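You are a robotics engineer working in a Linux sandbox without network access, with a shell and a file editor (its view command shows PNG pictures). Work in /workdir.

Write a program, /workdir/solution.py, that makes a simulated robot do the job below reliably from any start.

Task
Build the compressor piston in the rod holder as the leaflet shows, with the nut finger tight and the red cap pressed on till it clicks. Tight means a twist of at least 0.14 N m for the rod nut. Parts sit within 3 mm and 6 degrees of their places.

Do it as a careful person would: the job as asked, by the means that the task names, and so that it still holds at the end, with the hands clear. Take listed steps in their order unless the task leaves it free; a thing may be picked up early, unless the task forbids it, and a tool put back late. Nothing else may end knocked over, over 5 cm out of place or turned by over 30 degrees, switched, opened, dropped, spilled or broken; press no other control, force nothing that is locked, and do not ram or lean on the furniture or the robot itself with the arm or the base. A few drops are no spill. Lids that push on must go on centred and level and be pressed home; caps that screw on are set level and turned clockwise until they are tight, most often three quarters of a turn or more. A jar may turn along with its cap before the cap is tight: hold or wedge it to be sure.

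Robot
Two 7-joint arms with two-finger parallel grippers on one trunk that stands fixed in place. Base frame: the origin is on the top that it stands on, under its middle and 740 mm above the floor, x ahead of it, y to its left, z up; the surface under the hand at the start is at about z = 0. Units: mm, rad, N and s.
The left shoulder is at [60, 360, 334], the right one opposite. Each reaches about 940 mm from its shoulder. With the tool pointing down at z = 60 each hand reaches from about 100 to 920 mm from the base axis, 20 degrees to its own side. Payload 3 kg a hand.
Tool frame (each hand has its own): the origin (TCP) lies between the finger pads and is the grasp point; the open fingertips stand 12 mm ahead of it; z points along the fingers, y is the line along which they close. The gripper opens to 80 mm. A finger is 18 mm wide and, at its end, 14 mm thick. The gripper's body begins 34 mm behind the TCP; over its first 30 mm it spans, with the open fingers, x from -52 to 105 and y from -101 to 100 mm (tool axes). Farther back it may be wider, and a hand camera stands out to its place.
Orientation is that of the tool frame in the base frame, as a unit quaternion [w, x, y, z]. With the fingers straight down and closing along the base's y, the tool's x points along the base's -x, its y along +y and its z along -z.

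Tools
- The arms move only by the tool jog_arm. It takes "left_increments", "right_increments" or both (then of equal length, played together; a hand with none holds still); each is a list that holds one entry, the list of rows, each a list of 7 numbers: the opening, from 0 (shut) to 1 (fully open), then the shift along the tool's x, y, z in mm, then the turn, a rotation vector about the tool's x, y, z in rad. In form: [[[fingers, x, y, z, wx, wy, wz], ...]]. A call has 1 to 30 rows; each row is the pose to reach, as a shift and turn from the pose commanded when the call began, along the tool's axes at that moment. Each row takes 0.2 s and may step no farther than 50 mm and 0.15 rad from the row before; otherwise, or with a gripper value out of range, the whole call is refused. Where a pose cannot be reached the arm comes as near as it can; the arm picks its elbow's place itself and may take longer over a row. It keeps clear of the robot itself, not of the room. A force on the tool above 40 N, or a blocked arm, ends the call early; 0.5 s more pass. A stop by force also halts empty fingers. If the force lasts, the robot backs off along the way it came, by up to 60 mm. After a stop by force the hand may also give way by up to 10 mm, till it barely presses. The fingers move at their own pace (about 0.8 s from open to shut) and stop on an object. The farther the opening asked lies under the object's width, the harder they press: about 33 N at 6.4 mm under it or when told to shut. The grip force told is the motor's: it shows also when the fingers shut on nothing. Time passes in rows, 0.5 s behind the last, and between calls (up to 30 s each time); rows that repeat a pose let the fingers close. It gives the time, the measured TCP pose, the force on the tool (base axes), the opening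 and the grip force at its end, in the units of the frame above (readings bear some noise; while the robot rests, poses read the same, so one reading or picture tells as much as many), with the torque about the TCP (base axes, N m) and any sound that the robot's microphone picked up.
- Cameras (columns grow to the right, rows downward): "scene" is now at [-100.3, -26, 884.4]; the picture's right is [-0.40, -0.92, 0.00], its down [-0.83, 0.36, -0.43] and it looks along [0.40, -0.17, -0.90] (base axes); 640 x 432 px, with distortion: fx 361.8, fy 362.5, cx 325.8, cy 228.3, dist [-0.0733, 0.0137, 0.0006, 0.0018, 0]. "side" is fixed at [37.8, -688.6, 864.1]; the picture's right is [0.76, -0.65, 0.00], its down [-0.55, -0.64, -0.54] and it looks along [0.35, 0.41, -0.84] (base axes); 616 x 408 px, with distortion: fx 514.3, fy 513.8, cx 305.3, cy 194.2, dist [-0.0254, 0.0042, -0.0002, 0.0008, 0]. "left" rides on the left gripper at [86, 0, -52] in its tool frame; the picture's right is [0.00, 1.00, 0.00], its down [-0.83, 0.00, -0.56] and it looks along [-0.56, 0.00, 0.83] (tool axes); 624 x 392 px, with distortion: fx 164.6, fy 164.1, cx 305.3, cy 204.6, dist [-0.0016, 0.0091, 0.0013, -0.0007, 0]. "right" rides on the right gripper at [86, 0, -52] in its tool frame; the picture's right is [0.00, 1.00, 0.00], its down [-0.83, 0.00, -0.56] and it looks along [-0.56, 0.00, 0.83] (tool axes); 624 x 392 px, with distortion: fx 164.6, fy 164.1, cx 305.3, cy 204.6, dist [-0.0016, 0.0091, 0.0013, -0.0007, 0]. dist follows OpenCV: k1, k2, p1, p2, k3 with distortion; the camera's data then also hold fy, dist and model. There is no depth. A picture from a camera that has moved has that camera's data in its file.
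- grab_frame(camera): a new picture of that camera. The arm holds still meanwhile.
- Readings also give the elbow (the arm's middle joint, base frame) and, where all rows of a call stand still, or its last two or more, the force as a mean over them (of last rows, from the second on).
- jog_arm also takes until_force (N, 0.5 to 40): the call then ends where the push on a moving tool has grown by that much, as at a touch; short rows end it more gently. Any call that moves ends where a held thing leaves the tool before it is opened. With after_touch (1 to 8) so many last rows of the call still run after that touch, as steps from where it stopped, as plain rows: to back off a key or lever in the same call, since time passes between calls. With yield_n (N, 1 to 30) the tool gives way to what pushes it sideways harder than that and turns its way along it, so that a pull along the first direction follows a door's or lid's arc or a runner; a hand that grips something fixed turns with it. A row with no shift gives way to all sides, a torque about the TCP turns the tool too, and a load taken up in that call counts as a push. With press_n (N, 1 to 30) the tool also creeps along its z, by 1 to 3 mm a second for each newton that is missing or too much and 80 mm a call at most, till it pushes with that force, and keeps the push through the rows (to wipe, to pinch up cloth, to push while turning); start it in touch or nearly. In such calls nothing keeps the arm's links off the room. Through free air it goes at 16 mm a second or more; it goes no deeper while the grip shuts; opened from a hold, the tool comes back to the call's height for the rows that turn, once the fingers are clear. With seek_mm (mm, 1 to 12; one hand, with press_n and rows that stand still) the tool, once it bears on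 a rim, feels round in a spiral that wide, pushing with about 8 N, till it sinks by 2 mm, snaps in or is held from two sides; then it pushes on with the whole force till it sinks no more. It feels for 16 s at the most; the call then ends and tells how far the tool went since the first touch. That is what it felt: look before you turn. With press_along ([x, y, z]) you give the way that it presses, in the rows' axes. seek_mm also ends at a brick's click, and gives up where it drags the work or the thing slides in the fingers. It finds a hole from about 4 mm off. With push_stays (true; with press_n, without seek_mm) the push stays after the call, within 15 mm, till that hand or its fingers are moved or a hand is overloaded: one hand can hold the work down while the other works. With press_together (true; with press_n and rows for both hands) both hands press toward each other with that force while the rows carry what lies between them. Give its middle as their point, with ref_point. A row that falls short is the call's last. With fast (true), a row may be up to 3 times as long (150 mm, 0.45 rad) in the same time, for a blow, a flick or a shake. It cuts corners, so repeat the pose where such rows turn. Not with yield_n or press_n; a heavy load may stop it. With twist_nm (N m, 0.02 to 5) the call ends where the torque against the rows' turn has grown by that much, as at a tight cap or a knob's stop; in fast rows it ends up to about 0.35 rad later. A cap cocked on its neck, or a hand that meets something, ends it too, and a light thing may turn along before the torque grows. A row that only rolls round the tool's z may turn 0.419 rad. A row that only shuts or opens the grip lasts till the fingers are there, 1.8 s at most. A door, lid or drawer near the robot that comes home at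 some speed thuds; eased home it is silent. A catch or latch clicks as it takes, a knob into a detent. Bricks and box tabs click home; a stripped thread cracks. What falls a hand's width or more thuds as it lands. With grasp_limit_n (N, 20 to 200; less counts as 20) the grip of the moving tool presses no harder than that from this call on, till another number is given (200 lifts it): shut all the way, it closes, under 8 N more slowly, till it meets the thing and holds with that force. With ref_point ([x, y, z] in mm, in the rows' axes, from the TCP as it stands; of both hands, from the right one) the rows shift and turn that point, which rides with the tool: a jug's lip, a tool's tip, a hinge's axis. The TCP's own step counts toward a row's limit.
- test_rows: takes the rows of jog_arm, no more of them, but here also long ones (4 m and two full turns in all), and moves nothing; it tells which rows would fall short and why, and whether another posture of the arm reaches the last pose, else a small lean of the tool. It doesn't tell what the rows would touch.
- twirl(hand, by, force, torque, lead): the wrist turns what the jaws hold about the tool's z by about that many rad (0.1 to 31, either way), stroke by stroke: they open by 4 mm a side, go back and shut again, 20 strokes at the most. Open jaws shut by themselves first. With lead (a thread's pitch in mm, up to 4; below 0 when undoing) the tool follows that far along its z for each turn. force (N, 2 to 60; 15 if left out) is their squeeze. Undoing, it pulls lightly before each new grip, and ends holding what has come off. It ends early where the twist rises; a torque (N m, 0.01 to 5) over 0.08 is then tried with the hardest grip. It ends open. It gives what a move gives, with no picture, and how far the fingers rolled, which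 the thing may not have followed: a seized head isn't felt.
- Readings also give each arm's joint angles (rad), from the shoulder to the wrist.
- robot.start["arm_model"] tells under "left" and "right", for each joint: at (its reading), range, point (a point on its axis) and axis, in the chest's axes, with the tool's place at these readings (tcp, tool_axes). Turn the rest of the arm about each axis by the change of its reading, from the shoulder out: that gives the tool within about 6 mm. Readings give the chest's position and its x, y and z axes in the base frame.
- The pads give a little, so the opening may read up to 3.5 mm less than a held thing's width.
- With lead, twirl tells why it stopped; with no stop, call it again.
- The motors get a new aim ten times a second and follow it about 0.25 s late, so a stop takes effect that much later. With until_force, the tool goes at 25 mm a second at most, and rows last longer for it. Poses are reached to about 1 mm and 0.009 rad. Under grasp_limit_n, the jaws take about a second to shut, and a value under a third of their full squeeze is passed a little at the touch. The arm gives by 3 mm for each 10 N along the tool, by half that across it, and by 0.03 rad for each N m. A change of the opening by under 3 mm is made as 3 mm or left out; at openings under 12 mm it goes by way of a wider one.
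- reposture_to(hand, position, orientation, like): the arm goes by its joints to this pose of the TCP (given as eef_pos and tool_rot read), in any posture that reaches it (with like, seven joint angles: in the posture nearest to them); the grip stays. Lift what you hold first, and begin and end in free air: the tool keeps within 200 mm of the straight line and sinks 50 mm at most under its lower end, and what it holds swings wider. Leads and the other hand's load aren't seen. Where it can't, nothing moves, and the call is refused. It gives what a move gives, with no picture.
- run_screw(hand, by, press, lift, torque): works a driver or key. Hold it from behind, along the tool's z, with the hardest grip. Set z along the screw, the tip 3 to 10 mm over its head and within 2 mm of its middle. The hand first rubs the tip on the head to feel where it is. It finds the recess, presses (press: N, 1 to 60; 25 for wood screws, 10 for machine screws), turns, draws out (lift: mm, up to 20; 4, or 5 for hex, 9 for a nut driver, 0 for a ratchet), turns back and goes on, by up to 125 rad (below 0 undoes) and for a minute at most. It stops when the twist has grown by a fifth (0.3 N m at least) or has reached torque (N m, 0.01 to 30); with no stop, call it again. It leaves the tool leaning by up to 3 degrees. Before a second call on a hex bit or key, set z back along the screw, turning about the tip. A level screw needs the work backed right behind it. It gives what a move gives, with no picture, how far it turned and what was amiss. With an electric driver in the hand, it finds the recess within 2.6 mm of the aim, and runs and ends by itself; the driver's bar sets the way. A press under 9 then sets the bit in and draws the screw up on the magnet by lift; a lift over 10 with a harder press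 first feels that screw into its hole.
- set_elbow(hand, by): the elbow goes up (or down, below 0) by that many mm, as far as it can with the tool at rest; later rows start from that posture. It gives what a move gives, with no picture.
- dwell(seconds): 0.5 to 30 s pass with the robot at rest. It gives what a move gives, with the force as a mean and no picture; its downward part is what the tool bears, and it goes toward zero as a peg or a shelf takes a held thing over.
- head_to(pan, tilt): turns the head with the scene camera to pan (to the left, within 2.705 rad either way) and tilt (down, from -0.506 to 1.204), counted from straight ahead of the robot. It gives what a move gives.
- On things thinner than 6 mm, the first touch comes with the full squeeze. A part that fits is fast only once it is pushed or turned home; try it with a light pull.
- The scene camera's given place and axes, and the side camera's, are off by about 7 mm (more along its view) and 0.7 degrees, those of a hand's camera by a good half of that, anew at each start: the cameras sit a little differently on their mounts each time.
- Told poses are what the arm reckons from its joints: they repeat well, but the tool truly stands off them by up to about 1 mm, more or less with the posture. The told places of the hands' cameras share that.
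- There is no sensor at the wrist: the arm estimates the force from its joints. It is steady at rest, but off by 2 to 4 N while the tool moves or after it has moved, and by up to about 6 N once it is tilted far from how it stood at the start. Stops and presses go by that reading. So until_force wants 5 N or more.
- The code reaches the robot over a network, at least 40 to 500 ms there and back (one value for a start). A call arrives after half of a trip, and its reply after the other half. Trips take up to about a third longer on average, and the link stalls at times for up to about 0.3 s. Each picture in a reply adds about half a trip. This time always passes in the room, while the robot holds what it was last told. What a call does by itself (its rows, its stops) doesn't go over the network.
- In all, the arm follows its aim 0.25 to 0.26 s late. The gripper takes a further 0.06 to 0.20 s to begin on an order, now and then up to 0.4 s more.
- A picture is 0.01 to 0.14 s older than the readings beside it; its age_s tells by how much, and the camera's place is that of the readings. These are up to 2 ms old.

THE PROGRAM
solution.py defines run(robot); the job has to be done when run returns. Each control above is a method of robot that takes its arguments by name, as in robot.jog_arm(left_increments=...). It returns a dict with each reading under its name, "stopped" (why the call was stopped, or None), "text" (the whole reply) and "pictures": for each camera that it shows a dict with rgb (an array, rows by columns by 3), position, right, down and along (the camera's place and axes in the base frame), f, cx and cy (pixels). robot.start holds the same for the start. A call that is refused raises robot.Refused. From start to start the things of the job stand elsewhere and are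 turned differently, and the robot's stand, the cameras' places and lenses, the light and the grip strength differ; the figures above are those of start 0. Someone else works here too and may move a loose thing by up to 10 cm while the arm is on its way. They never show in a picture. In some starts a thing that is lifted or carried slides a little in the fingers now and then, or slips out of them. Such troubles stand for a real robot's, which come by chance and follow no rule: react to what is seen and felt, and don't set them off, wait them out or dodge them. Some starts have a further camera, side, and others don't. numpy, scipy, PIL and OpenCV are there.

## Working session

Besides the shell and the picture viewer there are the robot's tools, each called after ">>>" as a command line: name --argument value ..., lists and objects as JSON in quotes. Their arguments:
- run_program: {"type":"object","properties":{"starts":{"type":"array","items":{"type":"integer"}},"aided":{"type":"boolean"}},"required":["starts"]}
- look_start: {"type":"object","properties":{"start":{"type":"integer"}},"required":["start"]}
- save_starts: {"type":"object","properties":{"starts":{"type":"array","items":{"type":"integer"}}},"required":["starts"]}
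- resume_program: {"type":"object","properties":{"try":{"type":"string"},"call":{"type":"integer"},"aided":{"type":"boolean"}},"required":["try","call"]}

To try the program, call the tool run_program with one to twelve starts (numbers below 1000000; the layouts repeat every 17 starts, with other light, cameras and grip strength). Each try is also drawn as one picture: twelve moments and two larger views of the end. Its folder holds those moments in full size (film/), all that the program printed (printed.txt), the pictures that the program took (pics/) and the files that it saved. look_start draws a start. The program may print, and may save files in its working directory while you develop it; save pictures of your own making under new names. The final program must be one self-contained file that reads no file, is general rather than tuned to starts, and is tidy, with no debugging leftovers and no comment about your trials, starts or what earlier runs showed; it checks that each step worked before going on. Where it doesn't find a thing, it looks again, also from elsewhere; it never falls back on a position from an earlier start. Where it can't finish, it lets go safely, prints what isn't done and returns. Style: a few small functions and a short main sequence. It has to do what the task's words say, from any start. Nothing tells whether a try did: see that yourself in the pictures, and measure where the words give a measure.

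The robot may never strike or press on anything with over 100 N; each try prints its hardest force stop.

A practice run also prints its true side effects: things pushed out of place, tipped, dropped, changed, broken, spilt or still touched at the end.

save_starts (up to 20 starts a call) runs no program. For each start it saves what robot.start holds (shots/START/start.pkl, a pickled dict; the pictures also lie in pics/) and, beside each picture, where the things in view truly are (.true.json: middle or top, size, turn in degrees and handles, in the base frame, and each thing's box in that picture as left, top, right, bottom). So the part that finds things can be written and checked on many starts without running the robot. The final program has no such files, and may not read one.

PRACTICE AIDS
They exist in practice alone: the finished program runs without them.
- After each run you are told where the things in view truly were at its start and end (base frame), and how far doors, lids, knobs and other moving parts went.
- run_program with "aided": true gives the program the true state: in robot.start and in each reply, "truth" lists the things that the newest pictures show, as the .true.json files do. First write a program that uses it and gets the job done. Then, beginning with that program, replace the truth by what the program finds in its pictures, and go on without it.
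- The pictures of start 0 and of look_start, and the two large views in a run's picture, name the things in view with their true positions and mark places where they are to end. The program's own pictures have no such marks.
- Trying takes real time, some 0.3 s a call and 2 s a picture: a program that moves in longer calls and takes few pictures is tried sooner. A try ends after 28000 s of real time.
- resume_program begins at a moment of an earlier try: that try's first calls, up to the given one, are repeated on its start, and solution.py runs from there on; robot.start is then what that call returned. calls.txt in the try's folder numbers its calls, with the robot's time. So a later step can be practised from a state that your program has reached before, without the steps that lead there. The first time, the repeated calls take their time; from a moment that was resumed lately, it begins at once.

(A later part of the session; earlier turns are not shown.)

```bash
cd /workdir; cat dev/s4_job.py
```

```text
# ---------------------------------------------------------------- the bench

# Parts in the leaflet's order: kind, and the foot's place along the holder and its height once it is seated.
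Member = namedtuple('Member', 'kind x z')
STEPS = [Member(*step) for step in (
    ('rod', 0, 10), ('bottom plate', 0, 80), ('rider band', 0, 88), ('ring carrier', 0, 100), ('scraper ring', 0, 105),
    ('ring carrier', 0, 113.5), ('sealing ring', 0, 118.5), ('ring carrier', 0, 127), ('sealing ring', 0, 132),
    ('band carrier', 0, 140), ('rider band', 0, 145), ('dowel pin', -17, 145), ('dowel pin', 17, 145),
    ('top plate', 0, 157), ('washer', 0, 167), ('nut', 0, 171), ('cap', 0, 186))]
IN_RACK = [Member('rod', 0, 10), Member('dowel pin', 50, 10), Member('dowel pin', 80, 10), Member('washer', 112, 18)]
ROUNDS = {'rider band': (23, 28), 'scraper ring': (22, 28), 'sealing ring': (22, 28), 'nut': (5, 10), 'cap': (0, 9)}
EYE = (86, 0, -52)  # the camera in the tool frame
YAWS = np.radians(np.arange(-180, 180, 15))
Part = namedtuple('Part', 'kind where slot', defaults=(None,))


def blocks_of(shape, where):
    return [Block(*placed(np.array([p.x, 0, p.top]), where), *(
        (0, where[3], p.length / 2, p.width / 2) if p.sides == 4 else (p.length / 2,))) for p in shape if p.solid]


def seat_of(member, where):
    """Where a member is, in an assembly that stands at `where`."""
    return np.r_[placed(np.array([member.x, 0, member.z]), where), where[3:]]


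class Bench:
    """What is known of the table: the fixtures, the loose parts and the parts already built in."""

    def __init__(self, arms, middle):
        self.near, self.far = arms  # the arm on the holder's side, and the one that helps where that cannot reach
        self.arm, self.middle, self.surveys = self.far, middle, 0
        self.fixed = [WALL, Block(580, 0, 270, 0, 0, 140, 2000)]
        self.loose, self.built, self.visited = [], [], []
        self.stack = self.rack = None

    def blocks(self, stack=True):
        blocks = self.fixed + [block for part in self.loose for block in blocks_of(SHAPES[part.kind], part.where)]
        if stack and self.built:
            blocks += blocks_of(assembly(self.built[:11] + self.built[13:]), self.stack)
        return blocks

    def work_with(self, arm):
        if arm is not self.arm:
            self.arm.park()
            arm.read(self.arm.reply)
            self.arm = arm
            if arm.holder is not None:
                self.stack = np.r_[arm.holder[:3], self.stack[3:]]

    def view(self, place, offset, z, yaw, lean):
        """A picture from a height and an offset beside a place, with about this yaw."""
        poses = [[pose_at(place[:2] + turn(2, a)[:2, :2] @ offset, z, a, lean, EYE)] for a in YAWS]
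        self.arm.approach(poses, self.blocks(), 2 * wrap(YAWS - yaw) ** 2)
        return self.arm.look()

    def overview(self):
        """Pictures of the whole table, from other places each time."""
        x, y = ((340, 0), (300, 70), (380, -70))[self.surveys % 3]
        self.surveys += 1
        self.work_with(self.near)
        return [self.view((x, self.middle + y + side * 210), (0, 0), 430, 0, 0.35) for side in (1, 0, -1)]

    def calibrate(self, holder, pictures):
        """Learn from the empty holder how the working arm's camera sits on its mount, and where the holder is."""
        views = ((-30, 0), 170, 0, 0.72), ((30, 60), 260, -1.5, 0.72), ((-30, -40), 170, 1.5, 0.72), ((-130, 0), 160, 0, 0)
        pictures = pictures + [self.view(holder, *view) for view in views]
        found = fit(pictures, SHAPES['holder'], holder, [10, 10, 0, 0.05, 0], 14, np.repeat([4, 0.01], 3))
        note('holder', found.where, found.share); note('mount', self.arm.mount * [1, 1, 1, 1e3, 1e3, 1e3])
        self.stack = self.arm.holder = found.where

    def survey(self):
        """Find holder, leaflet, rack and parts, and calibrate both hands."""
        for _ in range(3):
            pictures = self.overview()
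            plan = Plan(pictures, self.middle)
            scores, (holder, rack, leaflet) = zip(
                plan.oblong('holder', 110, 60, np.arange(-np.pi, 0, 0.08)),
                plan.oblong('cream', 164, 63, np.arange(-np.pi, 0, 0.08)),
                plan.oblong('cream', 420, 30, np.arange(-2.1, -1, 0.03), open_behind=True))
            note('fixtures', np.array(scores, float), holder, rack, leaflet)
            if min(scores) > 0.4:
                break
        else:
            raise Trouble('holder, rack and leaflet were not all found')
        behind = heading(leaflet[3] + np.pi / 2)
        self.fixed = [WALL] + blocks_of(SHAPES['holder'], holder) + [
            Block(*(leaflet[:2] + behind * (d + 85)), (d + 25) * 1.8, 0, leaflet[3], 215, 105) for d in range(0, 150, 25)]
        ends = [np.r_[rack[:2] - 52 * heading(yaw), 0, yaw, 0] for yaw in (rack[3], rack[3] + np.pi)]
        self.loose = [Part('rod', seat_of(IN_RACK[0], end)) for end in ends]
        self.calibrate(holder, pictures)
        fits = [fit(pictures, SHAPES['rack'] + assembly(IN_RACK), end, [10, 10, 0, 0.05, 0], 5) for end in ends]
        note('rack', *[x for f in fits for x in f])
        self.rack = max(fits, key=lambda f: f.score).where
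        self.fixed += blocks_of(SHAPES['rack'], self.rack)
        self.list_parts(pictures)
        self.work_with(self.far)
        self.calibrate(self.stack, [self.view(self.stack, (0, side * 150), 430, 0, 0.35) for side in (-1, 1)])

    def list_parts(self, pictures):
        plan, wanted = Plan(pictures, self.middle), [step.kind for step in STEPS[len(self.built):]]
        self.loose = [Part(slot.kind, seat_of(slot, self.rack), slot) for slot in IN_RACK if slot.kind in wanted]
        self.loose += [Part(kind, np.r_[place, 0, 0, 0]) for kind, size in ROUNDS.items()
                       for place, _ in plan.rounds(kind, *size)]
        faces = sorted((plate_face(pictures, place) for place, _ in plan.rounds('plate', 9, 25)), key=lambda f: f[1])
        plain, holed = [w for holes, _, w in faces if not holes], [w for holes, _, w in faces[::-1] if holes]
        for places, first, rest in ((plain, 'bottom plate', 'ring carrier'), (holed, 'band carrier', 'top plate')):
            self.loose += [Part(first if first in wanted and not k else rest, where) for k, where in enumerate(places)]
        for p in self.loose: note('  loose', *p[:2])

    def free_places(self):
        """Some places with room round them, clear of the holder and the near arm's base, and handy for the working arm."""
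        places = np.array([(x, self.middle + y, 0) for x in range(220, 421, 20) for y in range(-320, 321, 20)])
        blocks = self.blocks() + [Block(*self.stack[:2], 1, 80), Block(*SHOULDERS[self.near.side][:2], 1, 220)]
        room = np.min([distance_to(block, places) for block in blocks], 0)
        return places[np.argsort(np.abs(places - SHOULDERS[self.arm.side])[:, 1] / 20 - np.minimum(room, 60))[:4]]

    def reluctance(self, part):
        """Parts near the holder are taken first; those by the arm's base, or where the hand has been, come last."""
        base, holder, *visits = (np.linalg.norm(part.where[:2] - place[:2])
                                 for place in (SHOULDERS[self.near.side], self.stack, *self.visited))
        return holder + 1000 * (base < 200) + 2000 * sum(visit < 10 for visit in visits)

    def claim(self, kind, afresh):
        """Strike a part of this kind off the list, looking round again if need be."""
        for looks in range(3):
            if looks or afresh:
                self.list_parts(self.overview())
            part = min((part for part in self.loose if part.kind == kind), key=self.reluctance, default=None)
            if part:
                self.loose = [other for other in self.loose if other is not part and other.kind != 'rod']
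                self.visited.append(part.where)
                return part
        raise Trouble('it is nowhere to be seen')


# ---------------------------------------------------------------- the job

# How a part is taken: the tool's leans, the point of the tool that comes onto the part's axis, that point's height
# over the part's foot, the fingers' opening before and their opening with the part between them.
Hold = namedtuple('Hold', 'leans point height opening width')
STEEP, GENTLE, CORNER = (0.72, 0.82, 0.9), (0.45, 0.65, 0.85), (-8, 0, 11)
HOLDS = {
    'rod': Hold((0,), (0, 0, 0), 156, 44, 11.5),
    'bottom plate': Hold(STEEP[:1], CORNER, 13, 66, 45.1),
    'ring carrier': Hold(STEEP, CORNER, 8, 66, 40.8),
    'band carrier': Hold(STEEP, CORNER, 10, 66, 45.1),
    'top plate': Hold(STEEP[:2], CORNER, 3.5, 70, 53),
    'rider band': Hold(STEEP[:2], CORNER, 4, 72, 55),
    'scraper ring': Hold(STEEP[:2], CORNER, 3, 72, 55),
    'sealing ring': Hold(STEEP[:2], CORNER, 3, 72, 55),
    'dowel pin': Hold((0,), (-3.5, 0, 0), 25.5, 20, 4.9),
    'washer': Hold(GENTLE, (-7, 0, 11), 2.6, 40, 22.5),
    'nut': Hold(GENTLE, (-6, 0, 11), 4.5, 36, 18.4),
    'cap': Hold(GENTLE, (-6, 0, 11), 5, 36, 18.1),
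}
KEYED = ('rod', 'band carrier', 'top plate')  # these go in two ways round only
SOLID = ('rod', 'dowel pin', 'cap')  # all others have the rod through them
THREAD_START = 182  # height of the nut's foot before it is turned
ABOVE = 225  # height of the tool from which the empty fingers clear the rod
SHIFTS = [(*(r * heading(k * 2 * np.pi / n)), 0) for r, n in ((0, 1), (1.8, 6), (3.4, 12)) for k in range(n)]
TWISTS = [(0, 0, sign * angle) for angle in np.arange(1, 9) * 0.05 for sign in (1, -1)]
# A part in the hand: its foot in the tool frame, its yaw less the tool's, and the lean at which it is level.
Held = namedtuple('Held', 'foot yaw lean')


class Errand:
    """One part's way from the table to its seat."""

    def __init__(self, bench, step):
        self.bench, self.step, self.kind, self.hold = bench, step, step.kind, HOLDS[step.kind]
        self.held = None  # how the part sits in the fingers
        self.way_back = None  # the poses by which it was last taken up
        self.high = None  # how far over its seat it rests, if it is on the stack
        self.claims, self.tight = 0, False

    @property
    def arm(self):
        return self.bench.arm

    def seat(self):
        return seat_of(self.step, self.bench.stack)

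    def leans(self):
        """The leans with which the part can be seated; low on the rod, the camera would meet it at steeper ones."""
        return self.hold.leans if self.step.z >= 100 else self.hold.leans[:1]

    def yaws_at_stack(self):
        """Only a pin is so near the rod that the hand has to come from one side."""
        if self.kind != 'dowel pin':
            return YAWS
        return self.bench.stack[3] + np.pi * (self.step.x > 0) + np.array([0, -0.25, 0.25])

    def spot(self, part, span, tolerance):
        """Measure the part, or the rack that it stands in, from where the camera is."""
        bench = self.bench
        if part.slot:
            found = fit([self.arm.look()], SHAPES['rack'] + assembly([part.slot]), bench.rack, [3, 3, 0, 0.03, 0], 4)
            bench.rack = found.where
            found = found._replace(where=seat_of(part.slot, bench.rack))
        else:
            found = locate([self.arm.look()], self.kind, part.where, span)
        note('  spot', self.kind, found.where, found.share, np.linalg.norm(found.where[:2] - part.where[:2]))
        if found.share < 0.25 or np.linalg.norm(found.where[:2] - part.where[:2]) > tolerance:
            raise Trouble('it is not where it was')
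        return part._replace(where=found.where)

    def way_down(self, part, yaw, lean):
        middle = placed(np.array([0, 0, self.hold.height]), part.where)
        grasp = pose_at(middle, middle[2], yaw, lean, self.hold.point)
        return [at_height(grasp, grasp[2] + 42 if self.high is None else ABOVE), grasp]

    def reach_for(self, part, yaws):
        """Bring the near hand over the part, or else the far one; tell the yaw and lean that it comes with."""
        bench, leans = self.bench, dict(zip(self.leans(), (0, 0.5, 1)))
        if not part.slot and self.high is None:
            leans = {0: 4, 0.25: 4, 0.5: 4, **leans}
        choices = [self.way_down(part, yaw, lean) for lean in leans for yaw in yaws]
        for arm in (bench.near, bench.far):
            bench.work_with(arm)
            arm.opening = self.hold.opening
            with suppress(NoWay):
                penalties = np.repeat(list(leans.values()), len(yaws))
                return arm.approach(choices, bench.blocks(stack=self.high is None), penalties)[0, 3:]
        raise NoWay('neither hand can get at it')

    def pick(self):
        """Take the part up, looking at it again on the way down."""
        if self.high is None:
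            self.claims += 1
            part, yaws = self.bench.claim(self.kind, afresh=self.claims > 1), YAWS
        else:
            part, yaws = Part(self.kind, self.seat() + [0, 0, self.high, 0, 0]), self.yaws_at_stack()
        yaw, lean = self.reach_for(part, yaws)
        arm, hold = self.arm, self.hold
        part = self.spot(part, 10, 14)
        if self.kind == 'nut':
            yaw += wrap(part.where[3] + np.pi / 2 - yaw, np.pi / 3)
        over, grasp = self.way_down(part, yaw, lean)
        arm.go(over)
        arm.go(grasp, step=10, until_force=10)
        part = self.spot(part, 3, 5)
        over, grasp = self.way_down(part, yaw, lean)
        arm.go(grasp)
        arm.grip(0)
        note('  width', arm.width)
        self.check_grip()
        self.held = Held(hold.point + attitude(0, lean).T @ [0, 0, -hold.height], part.where[3] - yaw, lean)
        self.way_back, self.high = [over, grasp], None
        arm.go(over, step=10)
        if lean not in self.leans():
            places = [Part(self.kind, np.r_[place, 0, 0]) for place in self.bench.free_places()]
            self.set_down([self.way_down(place, yaw, lean) for place in places for yaw in YAWS])
            raise Trouble('it had to be moved out of a tight spot')

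    def check_grip(self):
        if abs(self.arm.width - self.hold.width) > 2:
            raise Trouble('it is not between the fingers')

    def aim(self):
        """See how the part now sits in the fingers and, where that matters, how the dowel holes stand."""
        arm, bench, picture, lean = self.arm, self.bench, self.arm.look(), self.arm.pose[4]
        self.check_grip()
        if self.kind != 'dowel pin':
            guess = np.r_[attitude(0, lean) @ self.held.foot, self.held.yaw * (self.kind != 'rod'), 0]
            spread = [2, 0.5, 3, 0.1 * (self.kind in SYMMETRY), 0.02 * (self.kind == 'rod')]
            found = fit([picture.seen_from(np.r_[arm.position, arm.pose[3:]])], SHAPES[self.kind], guess, spread, 4)
            note('  held', found.where - guess, found.share)
            if found.share > 0.25:
                x, y, _, yaw, pitch = found.where
                self.held = Held(attitude(0, lean).T @ [x, y, guess[2]], self.held.yaw + yaw - guess[3], lean - pitch)
        if self.kind in ('dowel pin', 'top plate'):
            shape = assembly(bench.built[:-5:-1] + bench.built[:1])
            found = fit([picture], shape, np.r_[arm.holder[:3], bench.stack[3:]], [1, 1, 0, 0.05, 0], 2)
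            note('  goal', found.where - arm.holder, found.share)
            bench.stack = found.where if self.kind == 'dowel pin' else np.r_[arm.holder[:3], found.where[3:]]

    def way_to_seat(self, yaw):
        goal = self.seat()
        heights = 62 if self.kind == 'rod' else 205, THREAD_START if self.kind == 'nut' else goal[2]
        return [pose_at(goal, z, yaw, self.held.lean, self.held.foot) for z in heights]

    def lower(self, yaw):
        """Lower the part till it bears; where it catches, lift it a little and try close by. Tell how high it stays."""
        arm = self.arm
        for x, y, twist in SHIFTS[:7] + TWISTS * (self.kind in ('rod', 'top plate')) + SHIFTS[7:]:
            seated = self.way_to_seat(yaw + twist)[1] + [x, y, 0, 0, 0]
            lifted = arm.pose[2] + 3
            arm.go(at_height(arm.pose, lifted), at_height(seated, lifted))
            high = arm.touch_down(seated, 5)
            note('  lower', np.array([x, y, twist]), arm.position - seated[:3], arm.reply['stopped'])
            self.check_grip()
            if high < 5.5:
                return
        if self.kind == 'rod':
            self.held = self.held._replace(yaw=self.held.yaw + np.pi / 4)
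        if self.kind in SOLID or self.step.z + high > 178:
            raise Trouble('it does not go down onto its seat')

    def place(self):
        """Bring the part over its seat, put it down and let go."""
        arm, bench, keyed = self.arm, self.bench, self.kind in KEYED
        yaws = bench.stack[3] - self.held.yaw + np.array([0, np.pi]) if keyed else self.yaws_at_stack()
        routes = [[back_off(way[0], 70 if self.held.lean > 0.2 else 35), *way] for way in map(self.way_to_seat, yaws)]
        yaw = arm.approach(routes, bench.blocks(stack=False))[0, 3]
        self.aim()
        if keyed:
            yaw += wrap(bench.stack[3] - self.held.yaw - yaw, np.pi)
        self.lower(yaw)
        if self.kind == 'cap':
            arm.move(arm.pose - [0, 0, 10, 0, 0], step=2, until_force=18)
        if self.kind == 'top plate':
            error = wrap(arm.holder[3] - self.held.yaw - arm.pose[3], np.pi)
            note('  align', error)
            arm.go(at_height(self.way_to_seat(arm.pose[3] + error)[1], arm.pose[2]))
            bench.stack = arm.holder
        self.let_go()

    def let_go(self):
        self.held = None
        self.arm.grip(self.hold.opening)
        self.arm.leave()

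    def tighten(self):
        """Take the nut from above and turn it down its thread till the twist rises."""
        arm, z = self.arm, THREAD_START if self.high is None else self.step.z + self.high
        arm.opening = self.hold.opening
        routes = [[pose_at(self.seat(), height, yaw) for height in (ABOVE, z + 15)] for yaw in YAWS]
        arm.go(arm.approach(routes, self.bench.blocks(stack=False))[-1], step=6, until_force=10)
        for _ in range(3):
            angle = np.clip((arm.position[2] - self.step.z - 12.5) * 2 * np.pi / 1.75, 3, 20)
            arm.read(arm.robot.twirl(hand=arm.side, by=float(angle), lead=1.75, torque=0.25))
            note('  twirl', arm.position, arm.reply['stopped'])
            if arm.reply['stopped']:
                break
        self.tight = 'twist' in (arm.reply['stopped'] or '')
        self.let_go()

    def deliver(self):
        if self.kind != 'nut' or self.high is None:
            if not self.held:
                self.pick()
            self.place()
        if self.kind == 'nut':
            self.tighten()

    def recover(self):
        """After a mishap, keep hold of the part only if it is still between the fingers."""
        if self.held:
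            self.arm.grip(0)
        if not self.held or abs(self.arm.width - self.hold.width) > 2:
            self.let_go()

    def is_seated(self):
        """Press on the part's top with the fingertips, and feel whether it is there and all the way down."""
        arm, hold, slanted = self.arm, HOLDS[self.kind], self.kind not in ('rod', 'dowel pin')
        if self.held or self.way_back is None:
            return False
        top = self.step.z + max(prism.top for prism in SHAPES[self.kind])
        tip = (-9 if slanted else hold.point[0], 0, 12)
        touches = [pose_at(self.seat(), top, yaw, 0.72 * slanted, tip) for yaw in self.yaws_at_stack()]
        arm.opening = 0 if self.kind in SOLID else max(hold.width - 6, 15)
        touch = arm.approach([[at_height(t, CARRY), t] for t in touches], self.bench.blocks(stack=False))[-1]
        high = arm.touch_down(touch, 9, 25 if self.kind == 'cap' else 8)
        note('  pat', high, arm.reply['stopped'], arm.sounds)
        arm.leave()
        self.high = high if high > -2.5 else None
        return -2.5 < high < 1.8 and (self.tight or self.kind != 'nut')

    def set_down(self, routes):
        self.arm.touch_down(self.arm.approach(routes, self.bench.blocks(stack=len(routes) > 1))[-1], 3)
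        self.let_go()


def build_in(bench, step):
    """Get one part onto its seat, going on from wherever a mishap leaves it."""
    errand = Errand(bench, step)
    note('STEP', *step)
    for _ in range(10):
        try:
            errand.deliver()
        except Trouble as trouble:
            print(f'{step.kind}: {trouble}')
            note('TROUBLE', trouble)
            errand.recover()
        if errand.is_seated():
            bench.built.append(step)
            return
    if errand.held:
        errand.set_down([errand.way_back])
    raise Trouble(f'the {step.kind} could not be seated')


def find_holder(robot, arms):
    """The holder's rough place from the head's camera; if it does not show, with the arms aside and the head turned."""
    picture = robot.start['pictures']['scene']
    for pan in (0.4, -0.4, 0.0, None):
        score, where = Plan([Picture(picture, np.zeros(6))], 0).oblong('holder', 110, 60, np.radians([-120, -90, -60, 0]))
        if score > 0.4:
            return where
        if pan is None:
            raise Trouble('the rod holder is nowhere to be seen')
        for arm in arms:
            arm.park()
        robot.head_to(pan=pan, tilt=1.12)
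        picture = robot.grab_frame(camera='scene')['pictures']['scene']


def run(robot):
    steps, arms = list(STEPS), [Arm(robot, 'right'), Arm(robot, 'left')]
    try:
        middle = find_holder(robot, arms)[1]
        bench = Bench(arms if middle < 0 else arms[::-1], middle)
        bench.survey()
        while steps:
            build_in(bench, steps[0])
            steps.pop(0)
        bench.arm.rise(330)
        print('The piston is built' + ('.' if 'snap' in bench.arm.sounds else ', but the cap was not heard to click.'))
    except Trouble as trouble:
        print(f'Stopped: {trouble}. Not built in: {", ".join(step.kind for step in steps) or "nothing"}.')
```

```bash
cd /workdir; cat dev/s2_vision.py; cat dev/shim.py; cat dev/mk dev/lg; ls runs | tail -20
```

```text
# ---------------------------------------------------------------- the things

# A shape is a list of upright prisms, each solid or a hole. With 40 sides a prism is a cylinder.
Prism = namedtuple('Prism', 'bottom top length width sides x solid', defaults=(4, 0, True))


def disc(bottom, top, diameter, x=0, solid=True):
    return Prism(bottom, top, diameter, diameter, 40, x, solid)


def plate(flange, height, step, holes=False):
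    bores = [disc(0, height, size, x, False) for size, x in ((12.8, 0), (7.2, -17), (7.2, 17))]
    return [disc(0, flange, 54), disc(flange, height, step), *bores[:3 if holes else 1]]


SHAPES = {
    'holder': [Prism(0, 8.5, 109, 60), Prism(8.5, 44, 60, 52), Prism(42, 44, 20.5, 15.6, solid=False),
               Prism(10, 42, 16.5, 11.6, solid=False)],
    'rack': [Prism(0, 9.5, 164, 63.5, x=52.3), disc(9.5, 36, 32), disc(9.5, 36, 17, solid=False),
             disc(9.5, 17, 13.7, 50), disc(9.5, 17, 13.7, 80), disc(9.5, 18, 17, 112)],
    'rod': [Prism(0, 35, 16, 11), disc(35, 63, 16), disc(63, 70, 30), disc(70, 185, 12)],
    'bottom plate': plate(8, 20, 46),
    'ring carrier': plate(5, 13.5, 42),
    'band carrier': plate(5, 17, 46, True),
    'top plate': plate(10, 10, 54, True)[:1] + plate(10, 10, 54, True)[2:],
    'rider band': [disc(0, 12, 56), disc(0, 12, 47, solid=False)],
    'scraper ring': [disc(0, 8, 56), disc(0, 8, 43.5, solid=False)],
    'sealing ring': [disc(0, 8, 56), disc(0, 8, 43.5, solid=False)],
    'dowel pin': [disc(0.8, 20.4, 5.8)],
    'washer': [disc(0, 4, 23.5), disc(0, 4, 13, solid=False)],
    'nut': [Prism(0, 12, 19, 19, 6), disc(0, 12, 12, solid=False)],
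    'cap': [disc(0, 14, 19)],
}


def assembly(members):
    """One shape from parts given as kind, x and z; what comes later in the list fills the holes of what came before."""
    return [p._replace(x=p.x + x, bottom=p.bottom + z, top=p.top + z) for kind, x, z in members for p in SHAPES[kind]]


def is_inside(shape, points):
    filled = np.zeros(points.shape[:-1], bool)
    for p in shape:
        flat = (points[..., :2] - [p.x, 0]) / [p.length / 2, p.width / 2]
        reach = (flat @ heading(np.arange(p.sides) * 2 * np.pi / p.sides)).max(-1)
        within = (reach < (0.99 if p.solid else 1.01)) & (points[..., 2] > p.bottom) & (points[..., 2] < p.top)
        filled = filled | within if p.solid else filled & ~within
    return filled


def visible_edges(shape, eye):
    """Short pieces of the edges and outlines that can be seen from a point, in the shape's own frame."""
    pieces = []
    for p in shape:
        angles = (np.arange(p.sides + 1) - 0.5) * 2 * np.pi / p.sides
        rim = [p.x, 0] + heading(angles).T / np.cos(np.pi / p.sides) * [p.length / 2, p.width / 2]
        levels = (p.bottom, p.top) if p.solid or p.bottom == 0 else (p.top,)
        lines = [(np.r_[a, z], np.r_[b, z]) for z in levels for a, b in zip(rim, rim[1:])]
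        if p.sides == 40 and p.length < 28:
            lines = lines[::2 if p.length > 9 else 4]
        if p.solid:
            bearings = np.angle((rim - eye[:2]) @ [1, 1j] / (([p.x, 0] - eye[:2]) @ [1, 1j]))
            lines += [(np.r_[c, p.bottom], np.r_[c, p.top]) for c in rim[[bearings.argmin(), bearings.argmax()]]]
        for a, b in lines:
            ends = np.linspace(a, b, int(np.linalg.norm(b - a) / 5) + 2)
            pieces += zip(ends, ends[1:])
    pieces = np.array(pieces)
    middles = pieces.mean(1, keepdims=True)
    rays = (eye - middles) / np.linalg.norm(eye - middles, axis=-1, keepdims=True)
    return pieces[~is_inside(shape, middles + rays * np.geomspace(0.6, 150, 24)[:, None]).any(1)]


def placed(points, where):
    """Points of a shape that is at `where`: its foot's x, y and z, its yaw, and its pitch toward that yaw."""
    return points @ (turn(2, where[3]) @ turn(1, where[4])).T + where[:3]


# ---------------------------------------------------------------- seeing

def sample(image, pixels):
    """An image's values at pixels given as column + i row; zero outside it."""
    flat = pixels.reshape(len(pixels), -1)
    values = cv2.remap(image, flat.real.astype(np.float32), flat.imag.astype(np.float32), cv2.INTER_LINEAR)
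    return values.reshape(pixels.shape + image.shape[2:])


class Picture:
    def __init__(self, data, mount):
        """`mount` is the camera's shift and turn from where it is told to be; it may be refined later."""
        self.data, self.mount = data, mount
        self.origin = np.array(data['position'], float)
        self.axes = np.array([data['right'], data['down'], data['along']], float)
        rgb = cv2.GaussianBlur(data['rgb'].astype(np.float32), (0, 0), 0.6)
        slopes = cv2.Scharr(rgb, -1, 1, 0, scale=1 / 32) + 1j * cv2.Scharr(rgb, -1, 0, 1, scale=1 / 32)
        edges = (slopes ** 2).sum(-1)
        edges /= cv2.dilate(np.abs(edges), np.ones((3, 3))) + 15
        self.edges = np.dstack([edges.real, edges.imag])
        colours = np.log(rgb + 8) @ np.float32([[1 / 3, 1, -0.5], [1 / 3, 0, 1], [1 / 3, -1, -0.5]])
        table = colours[..., 1] < np.percentile(colours[..., 1], 40)
        self.colours = colours - np.median(colours[table], 0)  # light, warm and green, compared with the table

    def seen_from(self, pose):
        """The same picture in a level frame that stands at the tool and shares its yaw."""
        other = copy(self)
        other.origin, other.axes = (self.origin - pose[:3]) @ turn(2, pose[3]), self.axes @ turn(2, pose[3])
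        return other

    def project(self, points, mount=None):
        mount = self.mount if mount is None else mount
        seen = ((points - self.origin) @ self.axes.T - mount[:3]) @ Rotation.from_rotvec(mount[3:]).as_matrix()
        spot = (seen[..., 0] + 1j * seen[..., 1]) / np.maximum(seen[..., 2], 1)
        k1, k2, p1, p2, k3 = self.data.get('dist', np.zeros(5))
        r2, skew = np.abs(spot) ** 2, p2 + 1j * p1
        spot = spot * (1 + r2 * (k1 + r2 * (k2 + r2 * k3))) + 2 * r2 * skew + spot ** 2 * np.conj(skew)
        column = self.data['cx'] + self.data['f'] * spot.real
        return column + 1j * (self.data['cy'] + self.data.get('fy', self.data['f']) * spot.imag)

    def edges_of(self, shape, where):
        return visible_edges(shape, (self.origin - where[:3]) @ turn(2, where[3]) @ turn(1, where[4]))

    def match(self, pieces, span):
        """Slide these edges by up to `span` pixels to where the picture shows them, then each one on its own.

        Gives the pixels found, the directions across them, their strengths, and the strengths before the own slides.
        """
        ends = self.project(pieces)
        spots, across = ends.mean(1)[:, None], 1j * np.exp(1j * np.angle(np.diff(ends)))

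        def strength(pixels):
            return (sample(self.edges, pixels) @ [1, 1j] * np.conj(across) ** 2).real

        steps = np.arange(-span, span + 1)
        shifts = (steps + 1j * steps[:, None]).ravel()
        spots = spots + shifts[strength(spots + shifts).sum(0).argmax()]
        profile = strength(spots + across * np.arange(-2, 3))
        peak = (profile[:, 1:4] * [0.8, 1, 0.8]).argmax(1)
        before, top, after = (profile[np.arange(len(peak)), peak + k] for k in range(3))
        offset = peak - 1 + np.clip((after - before) / np.maximum(4 * top - 2 * before - 2 * after, 0.01), -1, 1)
        return spots[:, 0] + across[:, 0] * offset, across[:, 0], np.clip(top, 0, 1), profile[:, 2]


Fit = namedtuple('Fit', 'where share score')


def judge(pictures, shape, where):
    """How well the pictures show a shape there: the share of its edges seen, and those seen less those missed."""
    seen = np.concatenate([p.match(placed(p.edges_of(shape, where), where), 0)[3] for p in pictures]).clip(0, 1)
    return Fit(where, seen.mean(), (seen - 0.3).sum())


def fit(pictures, shape, guess, spread, span, mount_spread=np.zeros(6)):
    """Move a shape from a guess till its edges lie on those in the pictures; may also refine the camera's mount."""
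    mount = pictures[0].mount
    start, spread = np.r_[guess, mount], np.r_[spread, mount_spread]
    scale, steps = np.diag(spread)[spread > 0], np.zeros((spread > 0).sum())
    where = start[:5]
    for slide in (span, min(span, 2), 0, 0):
        edges = [p.edges_of(shape, where) for p in pictures]
        found = [p.match(placed(e, where), slide) for p, e in zip(pictures, edges)]

        def misfit(steps):
            state = start + steps @ scale
            errors = [((p.project(placed(e.mean(1), state), state[5:]) - spots) / across).real * strength / 0.4
                      for p, e, (spots, across, strength, _) in zip(pictures, edges, found)]
            return np.concatenate(errors + [steps])

        steps = least_squares(misfit, steps, loss='soft_l1', xtol=1e-3).x
        where, mount[:] = np.split(start + steps @ scale, [5])
    return judge(pictures, shape, where)


SYMMETRY = {'band carrier': np.pi, 'top plate': np.pi, 'nut': np.pi / 3}  # parts whose yaw matters


def locate(pictures, kind, guess, span):
    """Fit a part near a guess, whatever its yaw."""
    shape, spread = SHAPES[kind], [10, 10, 0, 0.2 * (kind in SYMMETRY or guess[4] != 0), 0]
    best = fit(pictures, shape, guess, spread, span)
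    if kind in SYMMETRY:
        turned = [judge(pictures, shape, best.where + [0, 0, 0, a, 0]) for a in np.arange(0, SYMMETRY[kind], 0.13)]
        best = fit(pictures, shape, max(turned, key=lambda f: f.score).where, spread, 1)
    return best


def ramp(values, low, high):
    return np.clip((values - low) / (high - low), 0, 1)


class Plan:
    """The table from above, blended from several pictures, in cells of 2 mm."""

    def __init__(self, pictures, middle, half_width=620):
        self.grid = np.stack(np.meshgrid(np.arange(0, 680, 2), middle + np.arange(-half_width, half_width, 2), 6,
                                         indexing='ij'), -1)[:, :, 0]
        total, weights = 0, 1e-9
        for picture in pictures:
            pixels = picture.project(self.grid)
            weight = sample(np.ones_like(picture.colours), pixels)
            weight /= 1 + (np.linalg.norm(self.grid[..., :2] - picture.origin[:2], axis=-1, keepdims=True) / 100) ** 4
            total, weights = total + weight * sample(picture.colours, pixels), weights + weight
        light, warm, green = np.moveaxis(total / weights, -1, 0).astype(np.float32)
        usual = cv2.medianBlur(np.uint8(np.clip(128 + 100 * light, 0, 255)), 71) / np.float32(100) - 1.28
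        light = light - np.clip(usual, -0.35, 0.25)
        self.bare = 1 - ramp(np.linalg.norm([light / 0.35, warm / 0.25, green / 0.15], axis=0), 0.45, 1)
        grey = (1 - self.bare) * ramp(warm, 0.6, 0.45) * ramp(np.abs(green), 0.1, 0.06)
        yellow = ramp(warm, 0.3, 0.55) * ramp(green, 0.02, 0.08)
        self.masks = {
            'holder': ramp(green, 0.06, 0.14) * ramp(warm, 0.45, 0.3),
            'cream': ramp(light, 0, 0.2) * ramp(warm, 0.12, 0.22) * ramp(warm, 0.75, 0.6),
            'plate': grey, 'nut': yellow, 'scraper ring': yellow,
            'cap': ramp(green, -0.12, -0.22),
            'rider band': ramp(warm, 0.2, 0.35) * ramp(green, 0.03, -0.02) * ramp(light, 0.2, 0),
            'sealing ring': ramp(light, -0.15, -0.4) * ramp(warm, 0.3, 0.2)}

    def score(self, mask, inside, outside):
        """For each cell, how well the mask fills one footprint round it and bare table another."""
        filled, bare = (cv2.filter2D(image, -1, np.float32(kernel / kernel.sum()), borderType=cv2.BORDER_CONSTANT)
                        for image, kernel in ((self.masks[mask], inside), (self.bare, outside)))
        return filled * bare

    def rounds(self, mask, hole, radius):
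        """The places of all round things of this colour and size, best first."""
        r = np.hypot(*np.mgrid[-50:51:2, -50:51:2])
        score = self.score(mask, (r >= hole) & (r <= radius), (r < hole - 8) * 3 | (np.abs(r - radius - 10) < 5))
        peaks = (score == cv2.dilate(score, np.ones((17, 17)))) & (score > 0.7)
        return [(self.grid[i, j, :2], score[i, j]) for i, j in np.argwhere(peaks)[np.argsort(-score[peaks])]]

    def oblong(self, mask, length, width, yaws, open_behind=False):
        """The best place and yaw for a rectangle of this colour, and its score."""
        reach, best = int(length / 4 + 20), (0, None)
        cells = np.moveaxis(np.mgrid[-reach:reach + 1, -reach:reach + 1], 0, -1) * 2.0
        for yaw in yaws:
            along, across = np.moveaxis(cells @ turn(2, yaw)[:2, :2], -1, 0)
            beyond = np.maximum(np.abs(along) - length / 2, np.abs(across) - width / 2)
            score = self.score(mask, beyond < 0, (beyond > 2) & (beyond < 16) & (across < (0 if open_behind else width)))
            if score.max() > best[0]:
                best = score.max(), np.r_[self.grid.reshape(-1, 3)[score.argmax(), :2], 0, yaw, 0]
        return best


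def plate_face(pictures, place):
    """Whether a plate has dowel holes, how light it is, and its place and yaw."""
    angles = np.arange(36) * np.pi / 18
    circle = np.c_[heading(angles).T, np.zeros(36)]
    middles = np.r_[place, 14] + np.c_[np.mgrid[-13:14, -13:14].reshape(2, -1).T, np.zeros(27 * 27)]
    holes, lights = [], []
    for picture in pictures:
        pixels = picture.project(np.r_[place, 14] + 45 * circle)
        if sample(np.ones_like(picture.colours), pixels).min() == 1:
            bore = middles[sample(picture.colours, picture.project(middles[:, None] + 4 * circle))[..., 0].mean(1).argmin()]
            light = sample(picture.colours, picture.project(bore + 17 * circle))[:, 0]
            holes.append(np.median(light) - np.maximum(light[:18], light[18:]))
            lights.append(np.median(light))
    holes = np.max(holes + [np.zeros(18)], 0)
    return holes.max() > 0.16, np.mean(lights or [1]), np.r_[place, 0, angles[holes.argmax()], 0]




# ---- development only: logs every call and keeps every picture
import pickle as _pickle, traceback as _tb, time as _time
class _Log:
    def __init__(s, robot):
        s.robot = robot; s.start = robot.start; s.Refused = robot.Refused; s.n = 0; s.f = open('log.txt', 'w'); s.last = robot.start
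        _pickle.dump({k: v for k, v in robot.start.items()}, open('start.pkl', 'wb'))
    def __getattr__(s, name):
        def call(**kw):
            s.n += 1
            side = kw.get('hand') or (kw.get('camera') if kw.get('camera') in ('left', 'right') else 'left' if 'left_increments' in kw else 'right')
            extra = {k: (np.round(v, 2).tolist() if isinstance(v, (list, float)) else v) for k, v in kw.items() if 'incr' not in k and k not in ('position', 'orientation', 'hand')}
            who = '/'.join(f.name for f in _tb.extract_stack()[:-1] if 'solution' in f.filename and f.name not in ('run', 'move', '<listcomp>', '<lambda>', '_run'))
            try: r = getattr(s.robot, name)(**kw)
            except s.Refused as e:
                s.n -= 1
                print('REFUSED', name, side, extra, e, file=s.f, flush=True); raise
            if name == 'grab_frame':
                l = s.last
                _pickle.dump(dict(pic=r['pictures'][kw['camera']], p=np.array(l[side + '_eef_pos']), R=Rotation.from_quat(np.roll(l[side + '_tool_rot'], -1)).as_matrix(), w=l[side + '_gripper_width'], truth=r.get('truth'), who=who), open('p%03d.pkl' % s.n, 'wb'))
                print(s.n, 'PIC', who, file=s.f, flush=True)
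            elif 'time' in r and side + '_eef_pos' in r:
                s.last = r
                known = ('time', 'left_', 'right_', 'chest', 'head', 'left joints', 'right joints', 'stops so', 'stopped in')
                rest = [l for l in r['text'].split('\n') if not l.startswith(known)]
                print(s.n, name, side[0], who, 't', r['time'], 'p', r[side + '_eef_pos'], 'w', r[side + '_gripper_width'], 'F', r[side + '_ft_force'],
                      'q', np.round(r[side + '_joint angles'], 2).tolist(), extra or '', ' | '.join(rest), file=s.f, flush=True)
            elif 'every row is in reach' not in r['text']: print(s.n, name, extra, r['text'][:300], file=s.f, flush=True)
            return r
        return call
_run = run
def note(*a):
    print(*[np.round(x, 2).tolist() if isinstance(x, (np.ndarray, float, np.floating)) else x for x in a], file=_LOG.f, flush=True)
def run(robot):
    global _LOG
    _LOG = _Log(robot); t = _time.process_time()
    _run(_LOG)
    print('robot time', _LOG.last['time'], 'calls', _LOG.n, 'cpu', round(_time.process_time() - t))
#!/bin/bash
cd /workdir; cat dev/s1_geom.py dev/s2_vision.py dev/s3_motion.py dev/s4_job.py dev/shim.py > solution.py; python -c "import ast;ast.parse(open('solution.py').read())"; python -m pyflakes solution.py 2>/dev/null; wc -l solution.py
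#!/bin/bash
# lg RUN [from-pattern]: the notes of a run
sed -n "/${2:-.}/,\$p" /workdir/runs/$1*/log.txt | grep -vE "^[0-9]+ |loose" | sed 's/stopped in row [0-9]* ([a-z]* hand): //; s/the force on the tool changed by as much as was asked.*/F/; s/; the commanded pose.*//' | cut -c1-150
021_start42
021_start50
022_start51
022_start52
023_start52
024_start51
024_start53
024_start54
025_start55
025_start56
025_start57
025_start58
025_start59
025_start60
026_start56
026_start60
027_start60
027_start61
027_start63
027_start68
```

```bash
cd /workdir; ls runs/027_start60 runs/027_start60/film | head -60; sed -n '/STEP rod/,$p' runs/027_start60/log.txt | cut -c1-330 | head -50
```

```text
runs/027_start60:
calls.txt
film
film.png
log.txt
p007.pkl
p010.pkl
p013.pkl
p016.pkl
p020.pkl
p025.pkl
p029.pkl
p037.pkl
p040.pkl
p043.pkl
p047.pkl
p054.pkl
p058.pkl
p066.pkl
p069.pkl
p076.pkl
p127.pkl
p130.pkl
p133.pkl
p136.pkl
p139.pkl
p150.pkl
p153.pkl
p156.pkl
p159.pkl
p162.pkl
p173.pkl
p176.pkl
p179.pkl
p182.pkl
p185.pkl
p196.pkl
p199.pkl
p202.pkl
p205.pkl
p208.pkl
p219.pkl
p222.pkl
p225.pkl
p228.pkl
p231.pkl
p242.pkl
p245.pkl
p248.pkl
p251.pkl
p254.pkl
p273.pkl
p276.pkl
p279.pkl
p282.pkl
p285.pkl
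p296.pkl
p299.pkl
p302.pkl
p305.pkl
STEP rod 0 10
59 jog_arm r build_in/deliver/pick/reach_for/work_with/park/leave/rise/go t 108.1 p [317.7, 207.9, 254.9] w 80.0 F [0.3, 0.6, 0.7] q [0.9, 0.31, 0.26, 1.87, -0.1, 0.97, 0.95]  
60 jog_arm r build_in/deliver/pick/reach_for/work_with/park/rise/go t 109.9 p [317.4, 207.5, 430.3] w 80.0 F [1.0, -1.1, 0.2] q [0.89, 0.2, 0.29, 1.56, -0.06, 1.38, 0.92]  
62 jog_arm r build_in/deliver/pick/reach_for/work_with/park/approach/go t 114.4 p [587.1, -354.6, 431.5] w 80.0 F [1.0, 1.7, 0.0] q [0.25, -0.12, -0.23, 1.94, -0.02, 1.31, 0.74]  
63 jog_arm r build_in/deliver/pick/reach_for/work_with/park/approach/go t 118.6 p [298.0, -729.6, 431.9] w 80.0 F [1.4, 0.8, -0.2] q [-0.21, -0.5, -0.65, 2.2, -0.3, 1.36, 0.86]  
65 jog_arm l build_in/deliver/pick/reach_for/approach/go t 122.4 p [521.8, 477.2, 208.5] w 44.1 F [-1.4, -1.0, 1.7] q [-0.58, -0.03, 0.33, 2.46, 0.01, 0.71, 0.53]  
66 PIC build_in/deliver/pick/spot/look
  spot rod [519.93, 475.06, 10.0, -1.84, 0.0] 0.48 0.95
67 jog_arm l build_in/deliver/pick/go t 123.8 p [521.0, 476.1, 208.7] w 44.1 F [-1.6, -0.9, 0.9] q [-0.58, -0.03, 0.33, 2.46, 0.01, 0.71, 0.53]  
68 jog_arm l build_in/deliver/pick/go t 126.3 p [520.4, 475.7, 166.4] w 44.1 F [-0.8, -2.7, 2.3] q [-0.57, 0.07, 0.32, 2.48, -0.04, 0.59, 0.57] {'until_force': 10} 
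69 PIC build_in/deliver/pick/spot/look
  spot rod [520.12, 475.15, 10.0, -1.84, 0.0] 0.52 0.22
70 jog_arm l build_in/deliver/pick/go t 127.8 p [520.4, 475.7, 166.5] w 44.1 F [-0.8, -2.7, 2.2] q [-0.57, 0.06, 0.32, 2.48, -0.04, 0.59, 0.57]  
71 jog_arm l build_in/deliver/pick/grip t 129.3 p [520.0, 475.9, 166.4] w 11.6 F [-1.1, -1.4, 1.8] q [-0.57, 0.07, 0.32, 2.48, -0.03, 0.61, 0.56]  
  width 11.6
72 jog_arm l build_in/deliver/pick/go t 131.1 p [520.3, 474.9, 208.1] w 11.2 F [-0.7, -1.0, -3.4] q [-0.57, -0.03, 0.32, 2.46, 0.02, 0.72, 0.53]  
73 jog_arm l build_in/deliver/place/approach/leave/rise/go t 132.3 p [520.0, 475.3, 255.0] w 11.2 F [0.5, -0.1, -2.5] q [-0.56, -0.12, 0.31, 2.42, 0.05, 0.84, 0.5]  
75 jog_arm l build_in/deliver/place/approach/go t 136.2 p [378.2, 249.2, 223.5] w 11.2 F [-1.8, -1.9, 13.7] q [-0.34, -0.63, 0.75, 2.84, 0.55, 0.87, 0.98]  
76 PIC build_in/deliver/place/aim/look
  held [-0.88, -0.25, -2.59, 0.0, 0.02] 0.2
77 jog_arm l build_in/deliver/place/lower/go t 137.6 p [360.2, 219.8, 220.7] w 11.0 F [0.5, -0.6, 4.7] q [-0.26, -0.66, 0.79, 2.86, 0.6, 0.88, 1.05]  
78 jog_arm l build_in/deliver/place/lower/touch_down t 138.7 p [360.0, 219.5, 220.3] w 11.0 F [-0.6, -3.1, -0.1] q [-0.26, -0.66, 0.79, 2.86, 0.59, 0.88, 1.05] {'until_force': 8} 
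  lower [0.0, 0.0, 0.0] [-0.4, 0.57, 54.3] stopped in row 2 (left hand): the force on the tool changed by as much as was asked; the commanded pose now lies on the row's line, as far along as the tool got
79 jog_arm l build_in/deliver/place/lower/go t 139.8 p [362.4, 218.7, 223.6] w 11.0 F [-1.6, -1.4, -2.2] q [-0.26, -0.66, 0.78, 2.85, 0.6, 0.89, 1.05]  
80 jog_arm l build_in/deliver/place/lower/touch_down t 141.0 p [363.2, 218.6, 220.8] w 11.0 F [-1.1, -1.3, -0.6] q [-0.27, -0.65, 0.79, 2.85, 0.6, 0.87, 1.05] {'until_force': 8} 
  lower [1.8, 0.0, 0.0] [1.0, -0.33, 54.8] stopped in row 2 (left hand): the force on the tool changed by as much as was asked; the commanded pose now lies on the row's line, as far along as the tool got
81 jog_arm l build_in/deliver/place/lower/go t 142.2 p [360.8, 220.8, 223.2] w 11.0 F [-0.3, -1.5, -1.3] q [-0.26, -0.66, 0.78, 2.86, 0.6, 0.89, 1.04]  
82 jog_arm l build_in/deliver/place/lower/touch_down t 143.2 p [361.2, 220.4, 220.6] w 11.0 F [-0.5, -2.0, -0.9] q [-0.26, -0.65, 0.78, 2.86, 0.6, 0.88, 1.04] {'until_force': 8} 
  lower [0.9, 1.56, 0.0] [-0.1, -0.09, 54.6] stopped in row 2 (left hand): the force on the tool changed by as much as was asked; the commanded pose now lies on the row's line, as far along as the tool got
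83 jog_arm l build_in/deliver/place/lower/go t 144.4 p [359.8, 221.0, 223.7] w 11.0 F [0.1, -1.4, -2.3] q [-0.26, -0.67, 0.78, 2.85, 0.59, 0.9, 1.05]  
84 jog_arm l build_in/deliver/place/lower/touch_down t 145.6 p [359.4, 220.1, 220.6] w 11.0 F [-0.9, -1.7, -0.9] q [-0.26, -0.66, 0.78, 2.86, 0.59, 0.88, 1.05] {'until_force': 8} 
  lower [-0.9, 1.56, 0.0] [-0.1, -0.39, 54.6] stopped in row 2 (left hand): the force on the tool changed by as much as was asked; the commanded pose now lies on the row's line, as far along as the tool got
85 jog_arm l build_in/deliver/place/lower/go t 146.8 p [358.5, 218.9, 223.4] w 11.0 F [-0.8, -0.4, -2.7] q [-0.25, -0.67, 0.78, 2.86, 0.59, 0.89, 1.06]  
86 jog_arm l build_in/deliver/place/lower/touch_down t 147.9 p [359.1, 218.9, 220.4] w 11.0 F [-1.1, -2.0, -1.8] q [-0.25, -0.66, 0.78, 2.86, 0.59, 0.88, 1.07] {'until_force': 8} 
  lower [-1.8, 0.0, 0.0] [0.5, -0.03, 54.4] stopped in row 2 (left hand): the force on the tool changed by as much as was asked; the commanded pose now lies on the row's line, as far along as the tool got
87 jog_arm l build_in/deliver/place/lower/go t 149.1 p [359.0, 217.9, 222.7] w 11.0 F [-0.9, -1.5, -1.9] q [-0.25, -0.66, 0.78, 2.86, 0.59, 0.89, 1.06]  
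88 jog_arm l build_in/deliver/place/lower/touch_down t 150.1 p [359.1, 217.3, 220.4] w 11.0 F [-0.8, -0.8, -1.2] q [-0.25, -0.66, 0.78, 2.86, 0.59, 0.88, 1.06] {'until_force': 8} 
  lower [-0.9, -1.56, 0.0] [-0.4, -0.07, 54.4] stopped in row 2 (left hand): the force on the tool changed by as much as was asked; the commanded pose now lies on the row's line, as far along as the tool got
89 jog_arm l build_in/deliver/place/lower/go t 151.3 p [361.5, 217.3, 223.5] w 11.0 F [-1.5, -1.4, -1.7] q [-0.25, -0.66, 0.77, 2.85, 0.59, 0.88, 1.05]  
90 jog_arm l build_in/deliver/place/lower/touch_down t 152.4 p [361.6, 217.1, 220.7] w 11.0 F [-0.2, -1.1, -2.2] q [-0.25, -0.65, 0.78, 2.86, 0.6, 0.87, 1.06] {'until_force': 8} 
  lower [0.9, -1.56, 0.0] [0.3, -0.27, 54.7] stopped in row 2 (left hand): the force on the tool changed by as much as was asked; the commanded pose now lies on the row's line, as far along as the tool got
91 jog_arm l build_in/deliver/place/lower/go t 153.6 p [360.2, 219.5, 223.8] w 11.0 F [-0.4, -2.2, -2.2] q [-0.26, -0.66, 0.78, 2.85, 0.59, 0.9, 1.1]  
92 jog_arm l build_in/deliver/place/lower/touch_down t 154.7 p [360.1, 219.4, 220.7] w 11.0 F [-1.0, -2.3, -1.6] q [-0.26, -0.65, 0.78, 2.85, 0.59, 0.88, 1.1] {'until_force': 8} 
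  lower [0.0, 0.0, 0.05] [-0.3, 0.47, 54.7] stopped in row 2 (left hand): the force on the tool changed by as much as was asked; the commanded pose now lies on the row's line, as far along as the tool got
93 jog_arm l build_in/deliver/place/lower/go t 155.8 p [360.1, 219.1, 223.3] w 11.0 F [0.1, -1.8, -0.7] q [-0.24, -0.66, 0.76, 2.86, 0.58, 0.88, 1.02]  
94 jog_arm l build_in/deliver/place/lower/touch_down t 157.0 p [360.2, 219.0, 220.2] w 11.0 F [-0.7, -2.0, -0.5] q [-0.24, -0.65, 0.77, 2.86, 0.58, 0.86, 1.02] {'until_force': 8} 
  lower [0.0, 0.0, -0.05] [-0.2, 0.07, 54.2] stopped in row 2 (left hand): the force on the tool changed by as much as was asked; the commanded pose now lies on the row's line, as far along as the tool got
95 jog_arm l build_in/deliver/place/lower/go t 158.3 p [360.2, 218.0, 223.8] w 11.0 F [-1.0, -1.4, -2.2] q [-0.26, -0.67, 0.79, 2.85, 0.59, 0.89, 1.15]  
96 jog_arm l build_in/deliver/place/lower/touch_down t 159.4 p [360.4, 218.8, 220.5] w 11.0 F [-0.8, -2.5, 0.8] q [-0.26, -0.66, 0.79, 2.85, 0.59, 0.88, 1.15] {'until_force': 8} 
  lower [0.0, 0.0, 0.1] [-0.0, -0.13, 54.5] stopped in row 2 (left hand): the force on the tool changed by as much as was asked; the commanded pose now lies on the row's line, as far along as the tool got
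```

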